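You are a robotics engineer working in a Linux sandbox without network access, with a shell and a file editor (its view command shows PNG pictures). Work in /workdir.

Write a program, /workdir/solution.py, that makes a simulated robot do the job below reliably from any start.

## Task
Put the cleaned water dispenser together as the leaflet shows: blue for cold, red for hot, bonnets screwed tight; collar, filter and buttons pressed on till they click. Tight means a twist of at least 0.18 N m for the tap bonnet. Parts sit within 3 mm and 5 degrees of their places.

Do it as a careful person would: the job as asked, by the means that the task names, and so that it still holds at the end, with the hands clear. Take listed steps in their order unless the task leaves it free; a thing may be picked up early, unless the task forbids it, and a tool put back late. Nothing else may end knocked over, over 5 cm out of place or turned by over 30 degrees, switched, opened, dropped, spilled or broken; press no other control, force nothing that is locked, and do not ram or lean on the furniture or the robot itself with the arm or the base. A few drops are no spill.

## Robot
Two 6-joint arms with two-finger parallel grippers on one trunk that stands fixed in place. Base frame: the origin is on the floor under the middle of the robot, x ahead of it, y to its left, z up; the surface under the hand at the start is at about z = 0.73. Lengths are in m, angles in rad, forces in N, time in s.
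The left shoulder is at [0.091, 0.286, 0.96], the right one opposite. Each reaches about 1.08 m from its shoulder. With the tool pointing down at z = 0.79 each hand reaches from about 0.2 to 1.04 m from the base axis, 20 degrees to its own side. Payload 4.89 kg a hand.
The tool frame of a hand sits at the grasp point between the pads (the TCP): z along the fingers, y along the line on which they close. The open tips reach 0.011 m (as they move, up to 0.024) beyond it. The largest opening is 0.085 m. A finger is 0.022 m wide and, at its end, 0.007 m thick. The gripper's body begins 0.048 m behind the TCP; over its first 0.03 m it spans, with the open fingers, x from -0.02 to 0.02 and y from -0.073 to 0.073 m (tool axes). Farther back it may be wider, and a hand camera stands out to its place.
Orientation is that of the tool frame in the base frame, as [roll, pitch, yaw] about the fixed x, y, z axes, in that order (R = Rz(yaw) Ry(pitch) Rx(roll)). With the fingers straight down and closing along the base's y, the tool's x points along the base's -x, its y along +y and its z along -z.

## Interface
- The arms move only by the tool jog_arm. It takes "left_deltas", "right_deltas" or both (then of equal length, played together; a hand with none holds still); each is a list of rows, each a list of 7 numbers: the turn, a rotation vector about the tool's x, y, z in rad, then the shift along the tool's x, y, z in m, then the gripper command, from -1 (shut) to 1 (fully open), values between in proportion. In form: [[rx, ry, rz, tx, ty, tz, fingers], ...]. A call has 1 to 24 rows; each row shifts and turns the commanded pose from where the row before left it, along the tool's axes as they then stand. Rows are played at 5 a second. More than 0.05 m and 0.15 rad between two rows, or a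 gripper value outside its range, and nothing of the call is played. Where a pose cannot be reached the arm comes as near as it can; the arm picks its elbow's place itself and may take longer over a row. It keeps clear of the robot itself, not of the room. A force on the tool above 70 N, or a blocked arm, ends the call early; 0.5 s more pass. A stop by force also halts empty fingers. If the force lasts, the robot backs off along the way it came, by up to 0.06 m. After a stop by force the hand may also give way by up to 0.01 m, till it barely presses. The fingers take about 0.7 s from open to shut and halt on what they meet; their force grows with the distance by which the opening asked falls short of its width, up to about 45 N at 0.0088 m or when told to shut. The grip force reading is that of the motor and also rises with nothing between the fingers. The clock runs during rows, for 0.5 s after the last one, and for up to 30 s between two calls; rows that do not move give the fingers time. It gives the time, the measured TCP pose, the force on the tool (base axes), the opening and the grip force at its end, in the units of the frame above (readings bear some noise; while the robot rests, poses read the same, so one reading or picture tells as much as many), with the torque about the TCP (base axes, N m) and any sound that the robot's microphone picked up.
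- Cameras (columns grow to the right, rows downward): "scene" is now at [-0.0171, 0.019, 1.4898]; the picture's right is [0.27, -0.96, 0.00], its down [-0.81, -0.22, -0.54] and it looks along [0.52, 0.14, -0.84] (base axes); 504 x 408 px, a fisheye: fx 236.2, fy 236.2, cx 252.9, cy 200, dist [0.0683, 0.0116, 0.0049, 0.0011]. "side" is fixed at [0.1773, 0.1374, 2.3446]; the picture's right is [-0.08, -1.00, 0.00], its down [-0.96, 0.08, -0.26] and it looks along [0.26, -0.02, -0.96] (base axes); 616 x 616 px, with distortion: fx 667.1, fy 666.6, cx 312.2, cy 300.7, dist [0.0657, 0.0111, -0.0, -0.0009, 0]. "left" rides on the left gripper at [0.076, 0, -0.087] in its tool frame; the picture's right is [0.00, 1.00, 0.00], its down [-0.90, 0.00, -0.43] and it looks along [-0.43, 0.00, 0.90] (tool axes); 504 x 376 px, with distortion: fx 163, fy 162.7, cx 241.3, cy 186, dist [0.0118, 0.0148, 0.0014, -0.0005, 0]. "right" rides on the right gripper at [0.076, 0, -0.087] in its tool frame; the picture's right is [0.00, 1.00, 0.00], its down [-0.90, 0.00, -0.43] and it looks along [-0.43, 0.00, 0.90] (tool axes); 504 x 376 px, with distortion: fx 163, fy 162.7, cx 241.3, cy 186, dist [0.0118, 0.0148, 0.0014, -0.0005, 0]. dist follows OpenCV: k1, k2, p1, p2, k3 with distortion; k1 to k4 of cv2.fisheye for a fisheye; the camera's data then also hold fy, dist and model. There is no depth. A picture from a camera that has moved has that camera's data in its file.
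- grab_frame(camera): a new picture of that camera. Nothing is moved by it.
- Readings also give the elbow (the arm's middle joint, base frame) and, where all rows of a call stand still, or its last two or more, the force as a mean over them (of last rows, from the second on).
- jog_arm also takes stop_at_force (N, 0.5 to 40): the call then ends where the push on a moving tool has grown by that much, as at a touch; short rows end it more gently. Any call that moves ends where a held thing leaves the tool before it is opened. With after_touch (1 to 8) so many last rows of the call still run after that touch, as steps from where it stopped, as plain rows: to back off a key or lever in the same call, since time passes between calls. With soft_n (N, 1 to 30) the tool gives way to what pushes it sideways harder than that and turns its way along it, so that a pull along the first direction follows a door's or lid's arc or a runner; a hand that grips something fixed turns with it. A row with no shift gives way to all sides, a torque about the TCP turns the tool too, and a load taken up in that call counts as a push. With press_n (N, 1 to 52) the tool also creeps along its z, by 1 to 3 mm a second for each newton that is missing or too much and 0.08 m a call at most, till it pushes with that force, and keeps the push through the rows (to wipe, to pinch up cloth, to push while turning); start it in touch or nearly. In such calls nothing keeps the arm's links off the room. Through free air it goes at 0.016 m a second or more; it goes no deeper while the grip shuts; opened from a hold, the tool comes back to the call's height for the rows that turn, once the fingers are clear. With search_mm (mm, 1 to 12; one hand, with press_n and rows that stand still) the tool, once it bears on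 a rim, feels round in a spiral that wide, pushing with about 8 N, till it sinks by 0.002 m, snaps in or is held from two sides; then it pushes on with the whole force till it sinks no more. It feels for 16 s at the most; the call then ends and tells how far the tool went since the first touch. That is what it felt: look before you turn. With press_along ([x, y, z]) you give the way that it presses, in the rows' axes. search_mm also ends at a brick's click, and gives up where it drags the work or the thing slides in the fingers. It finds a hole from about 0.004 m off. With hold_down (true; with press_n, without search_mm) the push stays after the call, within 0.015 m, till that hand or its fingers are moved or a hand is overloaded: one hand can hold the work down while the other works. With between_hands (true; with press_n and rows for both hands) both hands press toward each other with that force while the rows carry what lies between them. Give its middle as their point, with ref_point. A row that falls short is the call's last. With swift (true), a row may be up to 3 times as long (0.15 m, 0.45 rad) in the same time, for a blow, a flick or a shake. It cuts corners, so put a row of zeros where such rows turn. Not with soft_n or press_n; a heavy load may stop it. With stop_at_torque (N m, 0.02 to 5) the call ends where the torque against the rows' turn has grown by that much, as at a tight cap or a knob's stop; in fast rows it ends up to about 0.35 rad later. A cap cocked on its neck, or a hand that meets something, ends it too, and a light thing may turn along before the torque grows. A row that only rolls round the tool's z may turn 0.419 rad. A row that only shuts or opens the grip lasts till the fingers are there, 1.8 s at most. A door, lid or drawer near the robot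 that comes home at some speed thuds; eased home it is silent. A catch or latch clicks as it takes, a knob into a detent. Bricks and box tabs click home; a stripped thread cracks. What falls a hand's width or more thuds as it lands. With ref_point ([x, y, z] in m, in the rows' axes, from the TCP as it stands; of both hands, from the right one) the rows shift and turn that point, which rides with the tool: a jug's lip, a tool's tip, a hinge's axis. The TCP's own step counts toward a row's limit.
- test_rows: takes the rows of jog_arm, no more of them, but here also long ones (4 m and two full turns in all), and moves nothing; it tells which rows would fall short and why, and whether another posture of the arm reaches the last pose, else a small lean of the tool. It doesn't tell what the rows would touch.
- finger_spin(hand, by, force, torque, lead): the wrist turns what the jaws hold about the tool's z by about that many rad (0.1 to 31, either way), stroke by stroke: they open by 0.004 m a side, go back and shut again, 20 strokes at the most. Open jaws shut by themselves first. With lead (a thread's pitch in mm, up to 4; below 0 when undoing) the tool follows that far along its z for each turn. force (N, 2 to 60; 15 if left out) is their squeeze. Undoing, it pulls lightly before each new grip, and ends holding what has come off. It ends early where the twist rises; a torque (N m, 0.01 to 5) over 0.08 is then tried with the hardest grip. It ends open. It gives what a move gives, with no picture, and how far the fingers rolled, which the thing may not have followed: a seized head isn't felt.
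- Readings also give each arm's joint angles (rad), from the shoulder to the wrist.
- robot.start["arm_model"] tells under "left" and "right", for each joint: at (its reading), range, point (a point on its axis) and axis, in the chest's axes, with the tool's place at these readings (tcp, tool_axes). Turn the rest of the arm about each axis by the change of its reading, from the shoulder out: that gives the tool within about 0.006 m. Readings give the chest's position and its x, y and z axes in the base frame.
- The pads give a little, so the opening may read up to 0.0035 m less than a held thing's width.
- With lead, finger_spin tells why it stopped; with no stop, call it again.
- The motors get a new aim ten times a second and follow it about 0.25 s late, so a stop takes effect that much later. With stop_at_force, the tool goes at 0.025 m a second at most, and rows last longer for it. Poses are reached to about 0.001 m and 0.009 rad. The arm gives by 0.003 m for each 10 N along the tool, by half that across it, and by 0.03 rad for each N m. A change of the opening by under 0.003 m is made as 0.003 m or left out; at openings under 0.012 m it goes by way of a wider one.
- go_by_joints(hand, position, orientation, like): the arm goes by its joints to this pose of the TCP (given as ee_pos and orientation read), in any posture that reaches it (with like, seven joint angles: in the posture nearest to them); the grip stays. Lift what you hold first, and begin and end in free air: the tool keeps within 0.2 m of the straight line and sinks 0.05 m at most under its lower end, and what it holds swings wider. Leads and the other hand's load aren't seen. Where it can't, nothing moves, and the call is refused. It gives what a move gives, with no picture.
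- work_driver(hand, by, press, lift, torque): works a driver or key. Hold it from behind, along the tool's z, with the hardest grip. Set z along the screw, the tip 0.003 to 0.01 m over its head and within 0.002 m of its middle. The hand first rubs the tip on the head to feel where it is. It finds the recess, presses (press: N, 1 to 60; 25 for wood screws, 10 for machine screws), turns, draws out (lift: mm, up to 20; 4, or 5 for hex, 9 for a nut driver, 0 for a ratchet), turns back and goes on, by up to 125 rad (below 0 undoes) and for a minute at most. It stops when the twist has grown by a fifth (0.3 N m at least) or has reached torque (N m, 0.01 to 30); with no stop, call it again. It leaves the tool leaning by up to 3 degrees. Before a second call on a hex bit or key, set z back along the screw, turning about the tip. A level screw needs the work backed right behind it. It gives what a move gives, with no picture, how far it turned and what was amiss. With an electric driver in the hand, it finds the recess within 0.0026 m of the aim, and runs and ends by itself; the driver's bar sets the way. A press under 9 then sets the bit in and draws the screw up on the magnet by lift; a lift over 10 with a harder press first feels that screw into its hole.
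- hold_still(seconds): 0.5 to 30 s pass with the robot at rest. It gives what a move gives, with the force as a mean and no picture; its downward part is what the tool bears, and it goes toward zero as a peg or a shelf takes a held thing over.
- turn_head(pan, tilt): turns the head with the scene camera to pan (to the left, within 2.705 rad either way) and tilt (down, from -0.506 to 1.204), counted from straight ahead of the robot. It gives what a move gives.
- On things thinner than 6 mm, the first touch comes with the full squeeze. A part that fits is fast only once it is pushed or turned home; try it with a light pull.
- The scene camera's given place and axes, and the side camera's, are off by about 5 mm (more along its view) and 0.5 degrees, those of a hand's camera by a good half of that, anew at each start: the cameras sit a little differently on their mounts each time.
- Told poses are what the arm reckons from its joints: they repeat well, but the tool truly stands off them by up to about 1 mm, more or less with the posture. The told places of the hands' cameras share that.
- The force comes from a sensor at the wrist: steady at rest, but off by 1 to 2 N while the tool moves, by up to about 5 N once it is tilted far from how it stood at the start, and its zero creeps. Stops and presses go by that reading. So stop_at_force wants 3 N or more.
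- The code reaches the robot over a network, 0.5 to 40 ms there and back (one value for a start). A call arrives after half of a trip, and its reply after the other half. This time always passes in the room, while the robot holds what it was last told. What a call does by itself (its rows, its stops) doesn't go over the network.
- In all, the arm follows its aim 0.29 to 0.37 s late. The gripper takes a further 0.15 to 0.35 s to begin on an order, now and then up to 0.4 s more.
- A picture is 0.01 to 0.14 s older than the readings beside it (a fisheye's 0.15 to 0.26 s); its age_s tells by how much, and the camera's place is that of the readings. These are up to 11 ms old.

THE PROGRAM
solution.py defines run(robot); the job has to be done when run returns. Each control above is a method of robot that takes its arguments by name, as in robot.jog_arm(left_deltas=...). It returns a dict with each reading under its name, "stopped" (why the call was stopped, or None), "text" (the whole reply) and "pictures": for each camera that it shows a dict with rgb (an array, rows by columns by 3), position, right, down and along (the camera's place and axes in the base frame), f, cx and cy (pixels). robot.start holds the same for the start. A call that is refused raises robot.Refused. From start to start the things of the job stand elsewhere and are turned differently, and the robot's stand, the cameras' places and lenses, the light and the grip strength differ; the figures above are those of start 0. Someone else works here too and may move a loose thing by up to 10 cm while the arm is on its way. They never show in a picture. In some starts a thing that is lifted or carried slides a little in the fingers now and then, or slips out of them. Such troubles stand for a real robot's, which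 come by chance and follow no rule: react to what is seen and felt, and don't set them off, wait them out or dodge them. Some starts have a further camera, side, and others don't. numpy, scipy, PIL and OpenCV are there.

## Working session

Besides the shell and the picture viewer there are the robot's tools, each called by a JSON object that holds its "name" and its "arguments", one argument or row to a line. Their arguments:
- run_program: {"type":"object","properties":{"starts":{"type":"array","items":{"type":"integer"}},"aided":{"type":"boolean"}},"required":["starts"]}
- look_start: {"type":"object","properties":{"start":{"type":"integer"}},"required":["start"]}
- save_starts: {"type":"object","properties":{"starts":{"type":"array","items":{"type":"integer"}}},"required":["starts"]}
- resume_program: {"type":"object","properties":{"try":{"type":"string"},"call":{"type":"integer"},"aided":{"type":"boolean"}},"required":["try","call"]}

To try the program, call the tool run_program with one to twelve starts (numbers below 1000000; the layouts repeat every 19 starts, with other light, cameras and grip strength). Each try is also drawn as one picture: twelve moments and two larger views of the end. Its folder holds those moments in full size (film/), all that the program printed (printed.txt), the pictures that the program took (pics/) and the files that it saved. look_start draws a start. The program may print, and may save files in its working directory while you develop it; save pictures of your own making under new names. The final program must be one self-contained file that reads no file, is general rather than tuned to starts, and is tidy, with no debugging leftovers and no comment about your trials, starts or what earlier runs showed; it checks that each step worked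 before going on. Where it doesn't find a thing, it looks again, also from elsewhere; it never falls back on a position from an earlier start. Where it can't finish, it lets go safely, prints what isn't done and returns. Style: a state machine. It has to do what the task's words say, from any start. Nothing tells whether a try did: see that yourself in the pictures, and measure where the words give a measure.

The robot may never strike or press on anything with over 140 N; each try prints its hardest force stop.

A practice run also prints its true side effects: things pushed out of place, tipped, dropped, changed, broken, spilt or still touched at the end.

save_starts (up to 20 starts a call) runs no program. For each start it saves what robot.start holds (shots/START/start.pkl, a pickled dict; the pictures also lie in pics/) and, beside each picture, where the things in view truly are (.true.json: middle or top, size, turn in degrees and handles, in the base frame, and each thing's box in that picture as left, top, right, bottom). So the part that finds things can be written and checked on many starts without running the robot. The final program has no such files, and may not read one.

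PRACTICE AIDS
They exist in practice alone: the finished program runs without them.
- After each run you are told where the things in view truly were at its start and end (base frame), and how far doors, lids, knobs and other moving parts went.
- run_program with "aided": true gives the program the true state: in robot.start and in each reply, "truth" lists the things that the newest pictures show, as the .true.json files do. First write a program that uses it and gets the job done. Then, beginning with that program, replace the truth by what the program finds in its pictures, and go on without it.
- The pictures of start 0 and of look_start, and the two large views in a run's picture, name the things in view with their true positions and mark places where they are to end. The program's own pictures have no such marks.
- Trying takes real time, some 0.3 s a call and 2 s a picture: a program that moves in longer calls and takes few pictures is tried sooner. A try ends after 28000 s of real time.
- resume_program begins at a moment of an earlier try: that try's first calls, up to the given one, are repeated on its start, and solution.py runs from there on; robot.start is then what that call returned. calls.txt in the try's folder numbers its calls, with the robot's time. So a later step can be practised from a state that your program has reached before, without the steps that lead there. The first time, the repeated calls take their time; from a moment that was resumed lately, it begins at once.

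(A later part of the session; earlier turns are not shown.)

```bash
cd /workdir; head -40 logs/029_start159.txt | cut -c1-240; cat dev/mk.sh dev/build.py; cat dev/t_dbg.py | head -120
```

```text
   calibrated 0.88
   calibrated 0.84
SEARCHED t 110 views 18 parts 13 D err [0.8 0.6 0. ] ['col 0.91', 'gri 0.91', 'baf 0.86', 'bon 0.84', 'but 0.84', 'pan 0.82', 'fil 0.81', 'but 0.76', 'val 0.76', 'bon 0.74', 'val 0.71', 'spr 0.56', 'spr 0.42'] {'left': array([-0.7,  1.8, -4
drip pan t 139 cpu 20 left cost 1.1 lean -35 -35 
   follow [-0.  -0.1  0. ] 47 0.04 err [-50.7 -13.2  35.5] 
drip pan: the part is no longer where it was
   in inspect call 31 pic 19 at t 140 D [  81.5 -240.    79.7] w 0.0167 []
   dispenser [-0.  -0.1  0. ] 0.02 1283 0.89
SEARCHED t 208 views 12 parts 13 D err [0.8 0.5 0. ] ['col 0.93', 'baf 0.89', 'but 0.88', 'pan 0.88', 'bon 0.85', 'gri 0.85', 'fil 0.82', 'but 0.81', 'val 0.81', 'bon 0.79', 'val 0.77', 'spr 0.58', 'spr 0.55'] {'left': array([-0.7,  1.8, -4
drip pan t 234 cpu 31 left cost 2.6 lean 50 50 
   follow [2.2 1.1 0. ] 52 0.96 err [-1.6 -1.1 -1.9] 
   follow [0.  0.1 0. ] 67 0.99 err [-1.6 -1.1 -1.9] 
   held true-believed (tool) [ 1.6 -0.4  1.9] tilt 0 true off seat (D) 
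   aligned true-believed (tool) [0.9 0.2 1.3] tilt 0 true off seat (D) [1. 2.]
   dipped [153.4 -68.3  20.4] [-0.2  0.4  0.4]
   rail [153.4 -79.   20.9] [-0.4  0.   0.8]
   down 1.2 [153.2 -78.3  11. ] [0.4 0.6 1. ]
   slid [144.1  -2.7   4.4] [-2.3  0.1  0.7]
   DONE [ 0. -0.  0.] tilt 0 []
   dispenser [-0.5 -0.   0. ] -0.01 45 0.93
   seated [-1.8 -2.1  0. ] 102 0.98
grille t 309 cpu 35 left cost 3.5 lean 0 0 SPOT grille [ 43.1 -21.7] tilt 0 -> [50. 50.] tilt 0 w 14
   follow [0.4 2.4 0. ] 94 1.0 err [ 1.3 -0.4 -0.5] 
   follow [-0.2 -0.2  0. ] 103 1.0 err [ 1.3 -0.7 -0.5] 
   held true-believed (tool) [-1.3  0.6 -0.5] tilt 0 true off seat (D) 
grille t 354 cpu 37 left cost 2.1 lean 55 55 
   follow [1.7 0.4 0. ] 101 1.0 err [-0.3  0.2 -1.3] 
   follow [-0.6  0.1  0. ] 115 1.0 err [ 0.1 -0.  -0.8] 
   held true-believed (tool) [ 0.8 -0.3  0.2] tilt 0 true off seat (D) 
   aligned true-believed (tool) [-0.5  0.  -0. ] tilt 0 true off seat (D) [ 1. -4.]
   down 0.5 [-0.3  0.7  1.6]
      grille-pan [15.  4.  9.] tilt 0 yaw 1.0 pan-seat [-0.8  0.4]
   nudged (0, np.float64(-1.0), 0) 0.003 right False [-30. -35.] 0.0 3.9
      grille-pan [ 6. -1.  6.] tilt 12 yaw 0.0 pan-seat [-0.8  0.4]
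   nudged (0, np.float64(1.0), 0) 0.0 left False [ 70. -35.] 0.0 -0.4
      grille-pan [ 6. -1.  6.] tilt 12 yaw 0.0 pan-seat [-0.8  0.4]
   nudged (1, 0, 0) 0.004 right False [-30. -40.] 0.0 5.9
      grille-pan [-1. -1.  0.] tilt 0 yaw 1.0 pan-seat [-0.8  0.4]
   DONE [-1.   1.  -0.5] tilt 0 []
   dispenser [-0.4 -0.   0. ] -0.01 46 0.67
#!/bin/bash
# mk.sh [injection table]
cd /workdir
if [ -n "$1" ]; then python - "$1" <<'P'
import sys; open('tmp/inj.py','w').write(open('dev/t_inj.py').read().replace('@FLIP@',sys.argv[1]))
P
python dev/build.py dev/t_dbg.py tmp/inj.py; else python dev/build.py dev/t_dbg.py; fi
python -c "import ast;ast.parse(open('solution.py').read())"
import glob,sys
parts=sorted(glob.glob('/workdir/src/*.py'))
src=''.join(open(f).read() for f in parts)
extra=''.join(open(f).read() for f in sys.argv[1:])
open('/workdir/solution.py','w').write(src+('\n\n'+extra if extra else ''))
open('/workdir/dev/sol.py','w').write(src)
import pickle, time as _time
np.set_printoptions(precision=1,suppress=True,linewidth=170)
_p=print; _log=open('log.txt','w'); G=dict(truth=None,n=0,state='',job=None,t0=_time.process_time())
def print(*a):
    _p(*a,file=_log,flush=True); _p(*a)
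def log(*a): _p(*a,file=_log,flush=True)
def _picture(self):
    r=self.link.robot.grab_frame(camera=self.side); p=r['pictures'][self.side]; G['truth']=r.get('truth'); G['n']+=1; job=G['job']
    if G['state']!='debug' or G.get('save'):
        pickle.dump({'pic':dict(p,rgb=cv2.imencode('.jpg',p['rgb'][...,::-1],[cv2.IMWRITE_JPEG_QUALITY,97,cv2.IMWRITE_JPEG_SAMPLING_FACTOR,cv2.IMWRITE_JPEG_SAMPLING_FACTOR_444])[1]),'truth':G['truth'],'mounts':job.sight.mounts,'woods':job.sight.woods,'dispenser':job.world.dispenser and (job.world.dispenser.origin,job.world.dispenser.axes),
                 'held':job.held and (job.held.origin,job.held.axes),'fitted':len(job.world.fitted),'loose':[(q.kind.name,q.colour,q.frame.origin,q.frame.axes) for q in job.world.loose],
                 'read':{k:v for k,v in self.link.reply.items() if k not in('pictures','truth','arm_model')}},open(f"{G['n']:03d}_{G.get('save') or G['state']}_{job.step.kind.name}.pkl",'wb'))
    return p
Hand.picture=_picture
def _near(kind,at):
    c=[t for t in G['truth'] or () if t['name'].split()[-1]==kind.name]
    return min(c,key=lambda t:length(np.array(t['centre'])-at)) if c else None
def _dtruth():
    for t in G['truth'] or ():
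        if 'dispenser' in t['name']:
            a=np.radians(t['yaw'])-PI/2; c=t['centre']; return Frame.level(c[0]-.045*np.cos(a),c[1]-.045*np.sin(a),0.73,a)
def _peek(job,save=None):
    st=G['state']; G['state']='debug'; G['save']=save; job.hand.picture(); G['state']=st; G['save']=None
def _dump(job,tag):
    w=job.world; F=lambda f:f and (f.origin,f.axes)
    pickle.dump(dict(field=np.packbits(w.clutter.field<0),tabletop=w.clutter.tabletop.astype(np.float16),sides=w.sides,dispenser=F(w.dispenser),fitted=len(w.fitted),loose=[(q.kind.name,q.colour,*F(q.frame)) for q in w.loose],
       poses={s:h.pose for s,h in job.hands.items()},held=F(job.held),start={k:job.link.robot.start[k] for k in('arm_model','chest position')}),open(f"world_{G['n']:03d}_{tag}.pk",'wb'))
def DEBUG(tag,*a,job=None,part=None):
    job=G['job']=job or G['job']; aided='truth' in job.link.robot.start
    if tag=='state':
        last,G['state']=G['state'],a[0]; t=round(job.link.reply['time'])
        if last=='search':
            _dump(job,'search'); D=_dtruth()
            log('SEARCHED t',t,'views',len(job.views),'parts',len(job.world.loose),'D err',D and D.inner(job.world.dispenser.origin)*1e3,[f'{q.kind.name[:3]}{round(np.degrees(q.frame.tilt)) or ""} {q.score:.2f}' for q in job.world.loose],{s:m*1e3 for s,m in job.sight.mounts.items()},[w*100 for w in job.sight.woods.values()])
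        if a[0]=='inspect': pl=job.plan; log(job.step.label,'t',t,'cpu',round(_time.process_time()-G['t0']),pl.side,'cost',round(pl.cost,1),'lean',round(np.degrees(pl.pick[4])),round(np.degrees(pl.place[4])),f'SPOT {job.part.kind.name} {job.part.middle[:2]*100} tilt {np.degrees(job.part.frame.tilt):.0f} -> {pl.spot.origin[:2]*100} tilt {np.degrees(pl.spot.tilt):.0f} w {pl.grasp.width*1e3:.0f}' if pl.spot else '')
        if a[0]=='choose' and last=='set_down' and job.carries in(2,5): _dump(job,'choose')
        if a[0]=='recover': _dump(job,'recover'); log('   in',last,'call',G['calls'],'pic',G['n'],'at t',t,'D',job.world.dispenser and job.world.dispenser.inner(job.hand.pose[:3])*1e3,'w',job.hand.width,job.link.sounds[-1:])
    elif tag=='follow':
        t=_near(part.kind,part.middle)
        log('   follow',*a[1:],'err',t and (part.middle-t['centre'])@job.hand.frame.axes*1e3,t and t['tilt'] or '')
    elif tag in('held','aligned'):
        if aided:
            _peek(job,tag); c=job.carried; t=_near(c.kind,c.middle); D=_dtruth()
            if t: log('  ',tag,'true-believed (tool)',(t['centre']-c.middle)@job.hand.frame.axes*1e3,'tilt',t['tilt'],'true off seat (D)',(D.inner(t['centre'])-job.step.seat-job.step.short)[:2]*1e3 if D and tag=='aligned' else '')
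    elif tag=='done':
        if aided:
            _peek(job,tag); k=job.step.kind; at=job.world.seat(job.step).origin+k.height/2*UP; t=_near(k,at); D=_dtruth()
            log('   DONE',t and D and (D.inner(t['centre'])-job.step.seat-k.height/2*UP)*1e3,'tilt',t and t['tilt'],job.link.sounds[job.quiet:])
    elif tag=='peek':
        if aided:
            _peek(job); S=job.world.seat(STEPS[0] if STEPS[0].kind is PAN else STEPS[11]); g=_near(GRILLE,S.origin); p=_near(PAN,S.origin)
            if g and p: log('      grille-pan',(np.array(g['centre'])-p['centre']-(0,0,.014))@S.axes*1e3*(1,job.near_end,1),'tilt',g['tilt'],'yaw',(g['yaw']-p['yaw']+90)%180-90,'pan-seat',S.inner(p['centre'])[:2]*1e3*(1,job.near_end))
    elif tag=='no route':
        _dump(job,'noroute'); log('   no route',a[0],a[1]*1e3,a[2]*1e3)
    else: log('  ',tag,*a)
_call=Link.call; _T0=_time.time()
class Watchdog(BaseException): pass
def _guarded(self,control,**k):
    G['calls']=G.get('calls',0)+1
    if G['calls']>1800 or G.get('n',0)>500: raise Watchdog('too long')
    return _call(self,control,**k)
Link.call=_guarded
_run=run
def run(robot):
    try: _run(robot)
    except Watchdog: print('WATCHDOG')
```

```bash
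cd /workdir; cat src/a_head.py src/b_shapes.py src/c_arm.py
```

```text
"""Assembles the desk water dispenser in the order of its leaflet.

The hand cameras find the dispenser, the parts and whatever else stands on the table. A model of
both arms is used to choose grasps and ways that touch nothing. A state machine then takes part
after part: look, pick, carry, align, insert, fasten, check. Units are m, rad, N and N m.
"""
import copy
import functools
import itertools
from collections import Counter, namedtuple
from dataclasses import dataclass, field, replace

import cv2
import numpy as np
from scipy import ndimage
from scipy.spatial.transform import Rotation

PI = np.pi
UP = np.array([0.0, 0.0, 1.0])


class Trouble(Exception):
    """A step did not go as it should."""


class Slip(Trouble):
    """The held part has left the fingers."""


def DEBUG(*a, **k):
    pass


# ------------------------------------------------------------------------------------------------
# Shapes of the things
# ------------------------------------------------------------------------------------------------

def wrap(angle):
    return (angle + PI) % (2 * PI) - PI


def turn(vector):
    return Rotation.from_rotvec(vector).as_matrix()


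def turn_z(angle):
    c, s = np.cos(angle), np.sin(angle)
    return np.array([[c, -s, 0.0], [s, c, 0.0], [0.0, 0.0, 1.0]])


def length(vectors):
    return np.linalg.norm(vectors, axis=-1)


class Frame:
    """A place and three axes (the columns of `axes`)."""

    def __init__(self, origin, axes):
        self.origin, self.axes = np.array(origin, float), np.array(axes, float)

    @classmethod
    def level(cls, x, y, z, yaw=0.0):
        return cls((x, y, z), turn_z(yaw))

    @property
    def yaw(self):
        return np.arctan2(-self.axes[0, 1], self.axes[1, 1])

    @property
    def tilt(self):
        return np.arccos(np.clip(self.axes[2, 2], -1, 1))

    def outer(self, points):
        return np.asarray(points) @ self.axes.T + self.origin

    def inner(self, points):
        return (np.asarray(points) - self.origin) @ self.axes

    def inverse(self):
        return Frame(-self.origin @ self.axes, self.axes.T)

    def __matmul__(self, other):
        return Frame(self.outer(other.origin), self.axes @ other.axes)


@dataclass(frozen=True)
class Solid:
    """An upright rounded box: a rectangle of half sides dx, dy about (x, y), widened by radius."""
    z0: float
    z1: float
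    radius: float
    dx: float = 0.0
    dy: float = 0.0
    x: float = 0.0
    y: float = 0.0
    taper: float = 0.0

    def distance(self, points):
        u = np.abs(points[:, 0] - self.x) - self.dx
        v = np.abs(points[:, 1] - self.y) - self.dy
        side = np.hypot(np.maximum(u, 0), np.maximum(v, 0)) + np.minimum(np.maximum(u, v), 0) - self.radius
        lid = np.maximum(self.z0 - points[:, 2], points[:, 2] - self.z1)
        return np.hypot(np.maximum(side, 0), np.maximum(lid, 0)) + np.minimum(np.maximum(side, lid), 0)

    def corners(self):
        """Points round the bottom and top rims; the solid is their convex hull."""
        angle = (np.arange(32) + 0.5) * PI / 16
        way = np.c_[np.cos(angle), np.sin(angle)]
        core = np.sign(way) * (self.dx, self.dy) + (self.x, self.y)
        return np.vstack([np.c_[core + way * radius, np.full(32, z)]
                          for radius, z in ((self.radius - self.taper, self.z0), (self.radius, self.z1))])


@dataclass(frozen=True)
class Kind:
    """A sort of part, standing on its foot. The fingers take it `width` wide, their tips at `tips`.

    Once it has fallen over, it rests at one of the `tilts` (in degrees). Where its outline does not tell
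    its foot from its top, the `socket` in its foot does (a radius).
    """
    name: str
    solids: tuple
    width: float
    tips: float
    tilts: tuple = ()
    socket: float = 0.0
    oblong: bool = False

    @property
    def height(self):
        return max(s.z1 for s in self.solids)

    @property
    def radius(self):
        return max(np.hypot(s.dx, s.dy) + s.radius for s in self.solids)

    def resting(self, x, y, table, yaw=0.0, tilt=0.0):
        """The frame of the part as it rests on the table with its middle over x, y."""
        axes = turn_z(yaw) @ turn((0, tilt, 0))
        lowest = min((solid.corners @ axes[2]).min() for solid in self.solids)
        return Frame((*((x, y) - axes[:2, 2] * self.height / 2), table - lowest), axes)


BAFFLE = Kind("baffle", (Solid(0, .03, .013), Solid(.03, .033, .05), Solid(.033, .052, .007)), .014, .037, (40, 157))
COLLAR = Kind("collar", (Solid(0, .018, .0515, taper=.0065), Solid(.018, .03, .062), Solid(.03, .056, .010)),
              .020, .034)
FILTER = Kind("filter", (Solid(0, .026, .012),), .024, .007, (90,), .005)
VALVE = Kind("valve", (Solid(0, .012, .009, taper=.0012), Solid(.012, .058, .0035)), .007, .040, (97,))
SPRING = Kind("spring", (Solid(0, .024, .007, taper=.002),), .014, .012, (90,))
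BONNET = Kind("bonnet", (Solid(0, .020, .018),), .036, .004, (90,), .0135)
BUTTON = Kind("button", (Solid(0, .016, .012),), .024, .003, (90,), .0035)
PAN = Kind("pan", (Solid(0, .024, .003, .026, .072),), .058, .008, oblong=True)
GRILLE = Kind("grille", (Solid(0, .009, .0005, .0245, .07), Solid(.009, .023, .007)), .014, .011, oblong=True)
GRILLE_TOP = replace(GRILLE, solids=(replace(GRILLE.solids[0], z0=GRILLE.solids[0].z1), GRILLE.solids[1]))

# The dispenser's frame lies on the table under the middle of its body, x toward the taps.
BODY = Solid(0, .205, .017, .078, .078)
TANK = Solid(.125, .4, .052, x=-.002)
NIPPLE = Solid(.205, .215, .005, x=.070, y=.072)
TAP_X, COLD_Y, HOT_Y, TAP_TOP = .145, -.035, .035, .165
LEDGE = Solid(0, .004, 0, .045, .081, x=.14)
FITTINGS = (NIPPLE, LEDGE, Solid(0, .02, 0, .01, .081, x=.1055),
            *(Solid(0, .02, 0, .0405, .0025, x=.1355, y=y) for y in (-.0785, .0785)),
            *(solid for y in (COLD_Y, HOT_Y) for solid in (
                Solid(.125, TAP_TOP, .0135, x=TAP_X, y=y), Solid(.105, .125, .008, x=TAP_X, y=y),
                Solid(.128, .150, 0, .02, .010, x=.115, y=y))))

# A step puts a part's foot at `seat` in the dispenser's frame. On its way down, the foot can first meet
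# something at the height `meet`. The way down ends at `short` from the seat, and `fastening` does the rest.
Step = namedtuple("Step", "label kind colour seat meet short fastening")
STEPS = (
    Step("baffle", BAFFLE, "blue", (TANK.x, 0, .130), .205, (0, 0, 0), "rest"),
    Step("collar", COLLAR, "grey", (TANK.x, 0, .187), .205, (0, 0, .001), "press"),
    Step("filter", FILTER, "green", (NIPPLE.x, NIPPLE.y, .205), .215, (0, 0, .001), "press"),
    Step("cold valve", VALVE, "blue", (TAP_X, COLD_Y, .132), .165, (0, 0, 0), "rest"),
    Step("hot valve", VALVE, "red", (TAP_X, HOT_Y, .132), .165, (0, 0, 0), "rest"),
    Step("cold spring", SPRING, "grey", (TAP_X, COLD_Y, .146), .190, (0, 0, .009), "rest"),
    Step("hot spring", SPRING, "grey", (TAP_X, HOT_Y, .146), .190, (0, 0, .009), "rest"),
    Step("cold bonnet", BONNET, "dark", (TAP_X, COLD_Y, .1545), .190, (0, 0, .0045), "screw"),
    Step("hot bonnet", BONNET, "dark", (TAP_X, HOT_Y, .1545), .190, (0, 0, .0045), "screw"),
    Step("cold button", BUTTON, "blue", (TAP_X, COLD_Y, .181), .190, (0, 0, .001), "press"),
    Step("hot button", BUTTON, "red", (TAP_X, HOT_Y, .181), .190, (0, 0, .001), "press"),
    Step("drip pan", PAN, "dark", (TAP_X, 0, .004), .020, (.008, 0, 0), "rest"),
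    Step("grille", GRILLE, "grey", (TAP_X, 0, .019), .028, (.014, 0, .009), "rest"),
)


def standoff(step):
    """How far above the place of release a part is lined up."""
    return step.meet + 0.008 - step.seat[2] - step.short[2]


@dataclass(eq=False)
class Part:
    """A loose part, with the frame of its foot.

    Of the points on its outline, `edges` were in sight and the `share` of those lay on an edge in the pictures.
    """
    kind: Kind
    colour: str
    frame: Frame
    edges: int = 0
    share: float = 0.0
    score: float = 0.0
    foot_known: bool = False

    @property
    def middle(self):
        return self.frame.outer((0, 0, self.kind.height / 2))

    @property
    def has_heading(self):
        """Whether it matters how the part is turned on the table."""
        return self.kind.oblong or np.sin(self.frame.tilt) > 0.1

    def swap_ends(self):
        self.frame = self.frame @ Frame((0, 0, self.kind.height), np.diag((1, -1, -1)))


def dispenser_distance(points):
    """Distance of points, given in the dispenser's frame, from the bare dispenser."""
    distance = np.maximum(BODY.distance(points), -TANK.distance(points))
    front = points[:, 0] > 0.02
    near = points[front]
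    distance[front] = np.min([distance[front]] + [solid.distance(near) for solid in FITTINGS], axis=0)
    return distance


class Clutter:
    """Whatever else may stand on the table, as a grid of distances."""
    CELL = 0.01
    SHAPE = (120, 190, 42)
    TALLEST = 0.27

    def __init__(self, table):
        """Till it has been looked at, all the space over the table counts as taken."""
        self.corner = np.array([0.1, -0.95, table]) + self.CELL / 2
        self.cells = np.moveaxis(np.indices(self.SHAPE), 0, -1) * self.CELL + self.corner
        self.low = self.cells[..., 2] < table + self.TALLEST
        self.trim = 0.0
        self.fill(self.low & (self.cells[..., 0] > 0.32), self.cells[..., 0, 0] > 0.32)

    def fill(self, occupied, tabletop):
        occupied[-1, -1, 0] = True
        self.field = (ndimage.distance_transform_edt(~occupied) - 0.5) * self.CELL
        self.tabletop = ndimage.distance_transform_edt(tabletop) * self.CELL

    def distance(self, points):
        """The grid errs on the safe side by about a cell; `trim` gives up some of that."""
        cells = (points - self.corner) / self.CELL
        return ndimage.map_coordinates(self.field, cells.T, order=1, mode="nearest") + self.trim

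    def inland(self, xy):
        """How far within the table's edge these places lie."""
        cells = (np.atleast_2d(xy)[:, :2] - self.corner[:2]) / self.CELL
        return ndimage.map_coordinates(self.tabletop, cells.T, order=1, mode="nearest")


@dataclass
class World:
    """All that is known of the table and the things on it."""
    table: float
    clutter: Clutter
    dispenser: Frame = None
    loose: list = field(default_factory=list)
    fitted: list = field(default_factory=list)
    sides: tuple = (-0.6, 0.6)

    def seat(self, step):
        return self.dispenser @ Frame.level(*step.seat)

    def release(self, step):
        return self.seat(step) @ Frame.level(*step.short)

    def missing(self):
        """Kind and colour of each part that is neither fitted nor known to lie on the table."""
        wanted = Counter((step.kind, step.colour) for step in STEPS[len(self.fitted):])
        return list((wanted - Counter((part.kind, part.colour) for part in self.loose)).elements())

    def bodies(self, without=None):
        """Kind and frame of each part, loose or fitted."""
        return ([(part.kind, part.frame) for part in self.loose if part is not without]
                + [(step.kind, self.seat(step)) for step in self.fitted])

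    def from_things(self, points, without=None, horizon=0.0):
        """Distance of the points from the dispenser and the parts; exact up to `horizon`."""
        distance = np.ones(len(points))

        def nearby(frame, extent):
            offset = points - frame.origin
            return np.flatnonzero(np.einsum("ij,ij->i", offset, offset) < (extent + horizon) ** 2)

        if self.dispenser:
            i = nearby(self.dispenser, 0.25)
            distance[i] = dispenser_distance(self.dispenser.inner(points[i]))
        for kind, frame in self.bodies(without):
            i = nearby(frame, np.hypot(kind.radius, kind.height))
            local = frame.inner(points[i])
            for solid in kind.solids if len(i) else ():
                distance[i] = np.minimum(distance[i], solid.distance(local))
        return distance

    def gaps(self, points, radii, without=None, horizon=0.06):
        """Free space round each of the spheres, up to `horizon`."""
        gap = np.minimum(points[:, 2] - self.table, np.minimum(points[:, 1] - self.sides[0], self.sides[1] - points[:, 1]))
        gap = np.minimum(gap - radii, horizon)
        low = np.flatnonzero(points[:, 2] - radii < self.table + Clutter.TALLEST + horizon)
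        points, radii = points[low], radii[low]
        gap[low] = np.minimum(gap[low], np.minimum(self.clutter.distance(points),
                                                   self.from_things(points, without, radii + horizon)) - radii)
        return gap

    def in_line_of_sight(self, eye, points, without=None):
        way = (eye - points) / length(eye - points)[:, None]
        steps = np.minimum(0.004 * 1.32 ** np.arange(17), length(eye - points)[:, None])
        along = points[:, None] + steps[..., None] * way[:, None]
        return self.from_things(along.reshape(-1, 3), without).reshape(steps.shape).min(1, initial=1) > -0.0003


# ------------------------------------------------------------------------------------------------
# Model of the arms
# ------------------------------------------------------------------------------------------------
# A pose is [x, y, z, yaw, lean]: the jaws always close along a level line, and the tool leans about
# that line. With yaw 0 the camera is on the robot's side; a positive lean turns the camera upward.

FULL_OPENING = 0.085
PAD_HALF_WIDTH = 0.011
CAMERA = (0.076, 0.0, -0.087)


def tool_axes(poses):
    poses = np.asarray(poses)
    cy, sy, cl, sl = np.cos(poses[..., 3]), np.sin(poses[..., 3]), np.cos(poses[..., 4]), np.sin(poses[..., 4])
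    return np.stack([np.stack([-cl * cy, -cl * sy, sl], -1), np.stack([-sy, cy, 0 * cy], -1),
                     np.stack([-sl * cy, -sl * sy, -cl], -1)], -1)


def tool_frame(pose):
    return Frame(pose[:3], tool_axes(pose))


def raised(pose, height):
    return np.asarray(pose) + np.multiply.outer(height, (0, 0, 1.0, 0, 0))


def leaned(pose, angle, pivot):
    """The pose, leaning further by this angle about a point."""
    further = pose + (0, 0, 0, 0, angle * np.sign(pose[4]))
    further[:3] = pivot - tool_axes(further) @ tool_frame(pose).inner(pivot)
    return further


def following(pose, moved):
    """The pose, shifted and turned on the table along with a thing that has been `moved`."""
    return np.r_[moved.outer(pose[:3]), pose[3] + moved.yaw, pose[4]]


def tip_depth(opening):
    """How far the fingertips reach beyond the TCP."""
    return np.sqrt(.0575 ** 2 - (opening / 2 - .0057) ** 2) - .033


def chain(a, b, count):
    return np.linspace(np.asarray(a, float), np.asarray(b, float), count)


@functools.lru_cache(maxsize=64)
def hand_spheres(opening):
    """Rows of x, y, z, radius, slack in the tool frame. The pads' slack lets them come closer to things."""
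    pad, tip = opening / 2, tip_depth(opening)
    joint = np.array([pad + .0075, tip - .0445])
    knuckle = joint + (.018, -.0065)
    swing = 0.57 - np.arcsin((pad - .0057) / .0575)
    crank = np.array([.0306 + .0318 * np.cos(swing), -.0835 + .0318 * np.sin(swing)])
    links = ((chain((pad + .0005, tip), (pad + .007, tip), 2), (-.011, .011), 0.0, .003),
             (chain((pad + .004, tip - .004), (pad + .004, tip - .036), 5), (-.007, 0, .007), .004, .003),
             (chain((pad + .007, tip - .018), knuckle, 5), (-.007, .007), .0055, .001),
             (chain(knuckle, crank, 7)[1:], (-.0075, .0075), .006, 0.0),
             (chain(crank, (.0306, -.0835), 3)[1:], (-.008, .008), .008, 0.0),
             (chain(joint, (.0132, -.0775), 5)[:-1], (-.0135, .0135), .006, 0.0))
    fingers = [(x, side * y, z, radius, slack) for line, across, radius, slack in links
               for y, z in line for x in across for side in (-1, 1)]
    body = [(0, y, -.068, .021) for y in (-.022, 0, .022)] + [(0, y, -.10, .033) for y in (-.012, .012)]
    body += [(0, 0, -.125, .042), (0, 0, -.16, .046), (0, 0, -.20, .048), (0, 0, -.235, .05), (0, 0, -.265, .05),
             (.082, -.006, -.10, .024), (.082, .006, -.10, .024), (.055, 0, -.115, .017),
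             (-.043, -.005, -.098, .02), (-.043, .005, -.098, .02), (-.043, 0, -.112, .022)]
    return np.array(fingers + [(*sphere, 0.0) for sphere in body])


def part_spheres(kind, frame):
    """Spheres round a part whose foot has this frame."""
    spheres = []
    for solid in kind.solids:
        radius = min(solid.radius + solid.dx, max((solid.z1 - solid.z0) / 2, .005))
        rims = solid.corners[32::2] if solid.radius + solid.dy > 2 * radius else np.zeros((1, 3))
        rims = rims - np.sign(rims) * radius * 0.7
        for z in np.arange(solid.z0, solid.z1, 1.5 * radius) + min(radius, (solid.z1 - solid.z0) / 2):
            for share in (1.0, 0.4) if solid.dy else (1.0,):
                spheres += [(*frame.outer((x, y * share, min(z, solid.z1))), radius * 1.2, 0.0) for x, y, _ in rims]
    return np.array(spheres)


class ArmModel:
    """Inverse kinematics and the room that the links take, for the posture with the elbow up."""

    def __init__(self, model, chest):
        points, tcp = np.array(model["point"]), np.array(model["tcp"])
        self.base = np.array(chest) + points[0]
        self.inward = -np.sign(self.base[1])
        across = np.array(model["axis"][1])
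        along = [p - across * (p @ across) for p in points - points[0]]
        self.upper, self.fore = length(along[3]), length(along[4] - along[3])
        self.offset = (points[5] - points[0]) @ across
        self.link = abs((points[6] - points[5]) @ model["axis"][5])
        self.tool = abs((tcp - points[5]) @ model["axis"][6])

    def solve(self, poses):
        """Joint angles and places for each pose, and its `ease`: the least room to a limit, in rad."""
        axes = tool_axes(poses)
        wrist = poses[:, :3] - self.tool * axes[:, :, 2]
        to = wrist - self.base
        radial = np.sqrt(np.maximum(to[:, 0] ** 2 + to[:, 1] ** 2 - self.offset ** 2, 1e-6))
        heading = np.arctan2(to[:, 1], to[:, 0]) - np.arctan2(self.offset, radial)
        ahead = np.stack([np.cos(heading), np.sin(heading), 0 * heading], -1)
        across = np.cross(UP, ahead)
        link = np.cross(axes[:, :, 2], across)
        square = length(link)
        link /= np.maximum(square, 1e-6)[:, None]
        link_ahead = np.sum(link * ahead, -1)
        r, h = radial - self.link * link_ahead, to[:, 2] - self.link * link[:, 2]
        cosine = (r * r + h * h - self.upper ** 2 - self.fore ** 2) / (2 * self.upper * self.fore)
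        bend = np.arccos(np.clip(cosine, -1, 1))
        rise = np.arctan2(r, h) - np.arctan2(self.fore * np.sin(bend), self.upper + self.fore * np.cos(bend))
        nod = rise + bend - np.arctan2(-link[:, 2], link_ahead)
        roll = np.arctan2(np.sum(link * axes[:, :, 1], -1), -np.sum(link * axes[:, :, 0], -1))
        ease = np.min([bend - 0.2, 2.6 - bend, 3.0 - np.abs(roll), square - 0.3, nod - 0.1, 3.3 - nod,
                       1.3 - np.abs(heading), 4 * (radial - 0.2)], axis=0)
        elbow = self.base + self.upper * (np.sin(rise)[:, None] * ahead + np.cos(rise)[:, None] * UP)
        return dict(ease=ease, bend=bend, yaw=heading - roll, elbow=elbow, wrist=wrist, link=link,
                    inward=self.inward * across)

    def unwound(self, poses):
        """The same poses, with the yaw that lies within the range of the last joint."""
        poses = np.array(poses, float)
        flat = poses.reshape(-1, 5)
        yaw = self.solve(flat)["yaw"]
        flat[:, 3] = yaw + wrap(flat[:, 3] - yaw)
        return poses

    def link_spheres(self, joints):
        """Centres (poses, spheres, 3) and radii of spheres round the links."""
        inward, elbow, wrist, link = (joints[name] for name in ("inward", "elbow", "wrist", "link"))
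        knee = wrist - self.link * link
        pieces = ((self.base + .138 * inward, elbow + .138 * inward, 9, .056),
                  (elbow + .15 * inward, elbow, 4, .066),
                  (elbow, knee - .127 * inward, 11, .047),
                  (knee - .145 * inward, knee, 5, .05),
                  (knee - .015 * link, wrist + .015 * link, 4, .05))
        return (np.concatenate([chain(a, b, count) for a, b, count, _ in pieces]).swapaxes(0, 1),
                np.concatenate([np.full(count, radius) for _, _, count, radius in pieces]))
```

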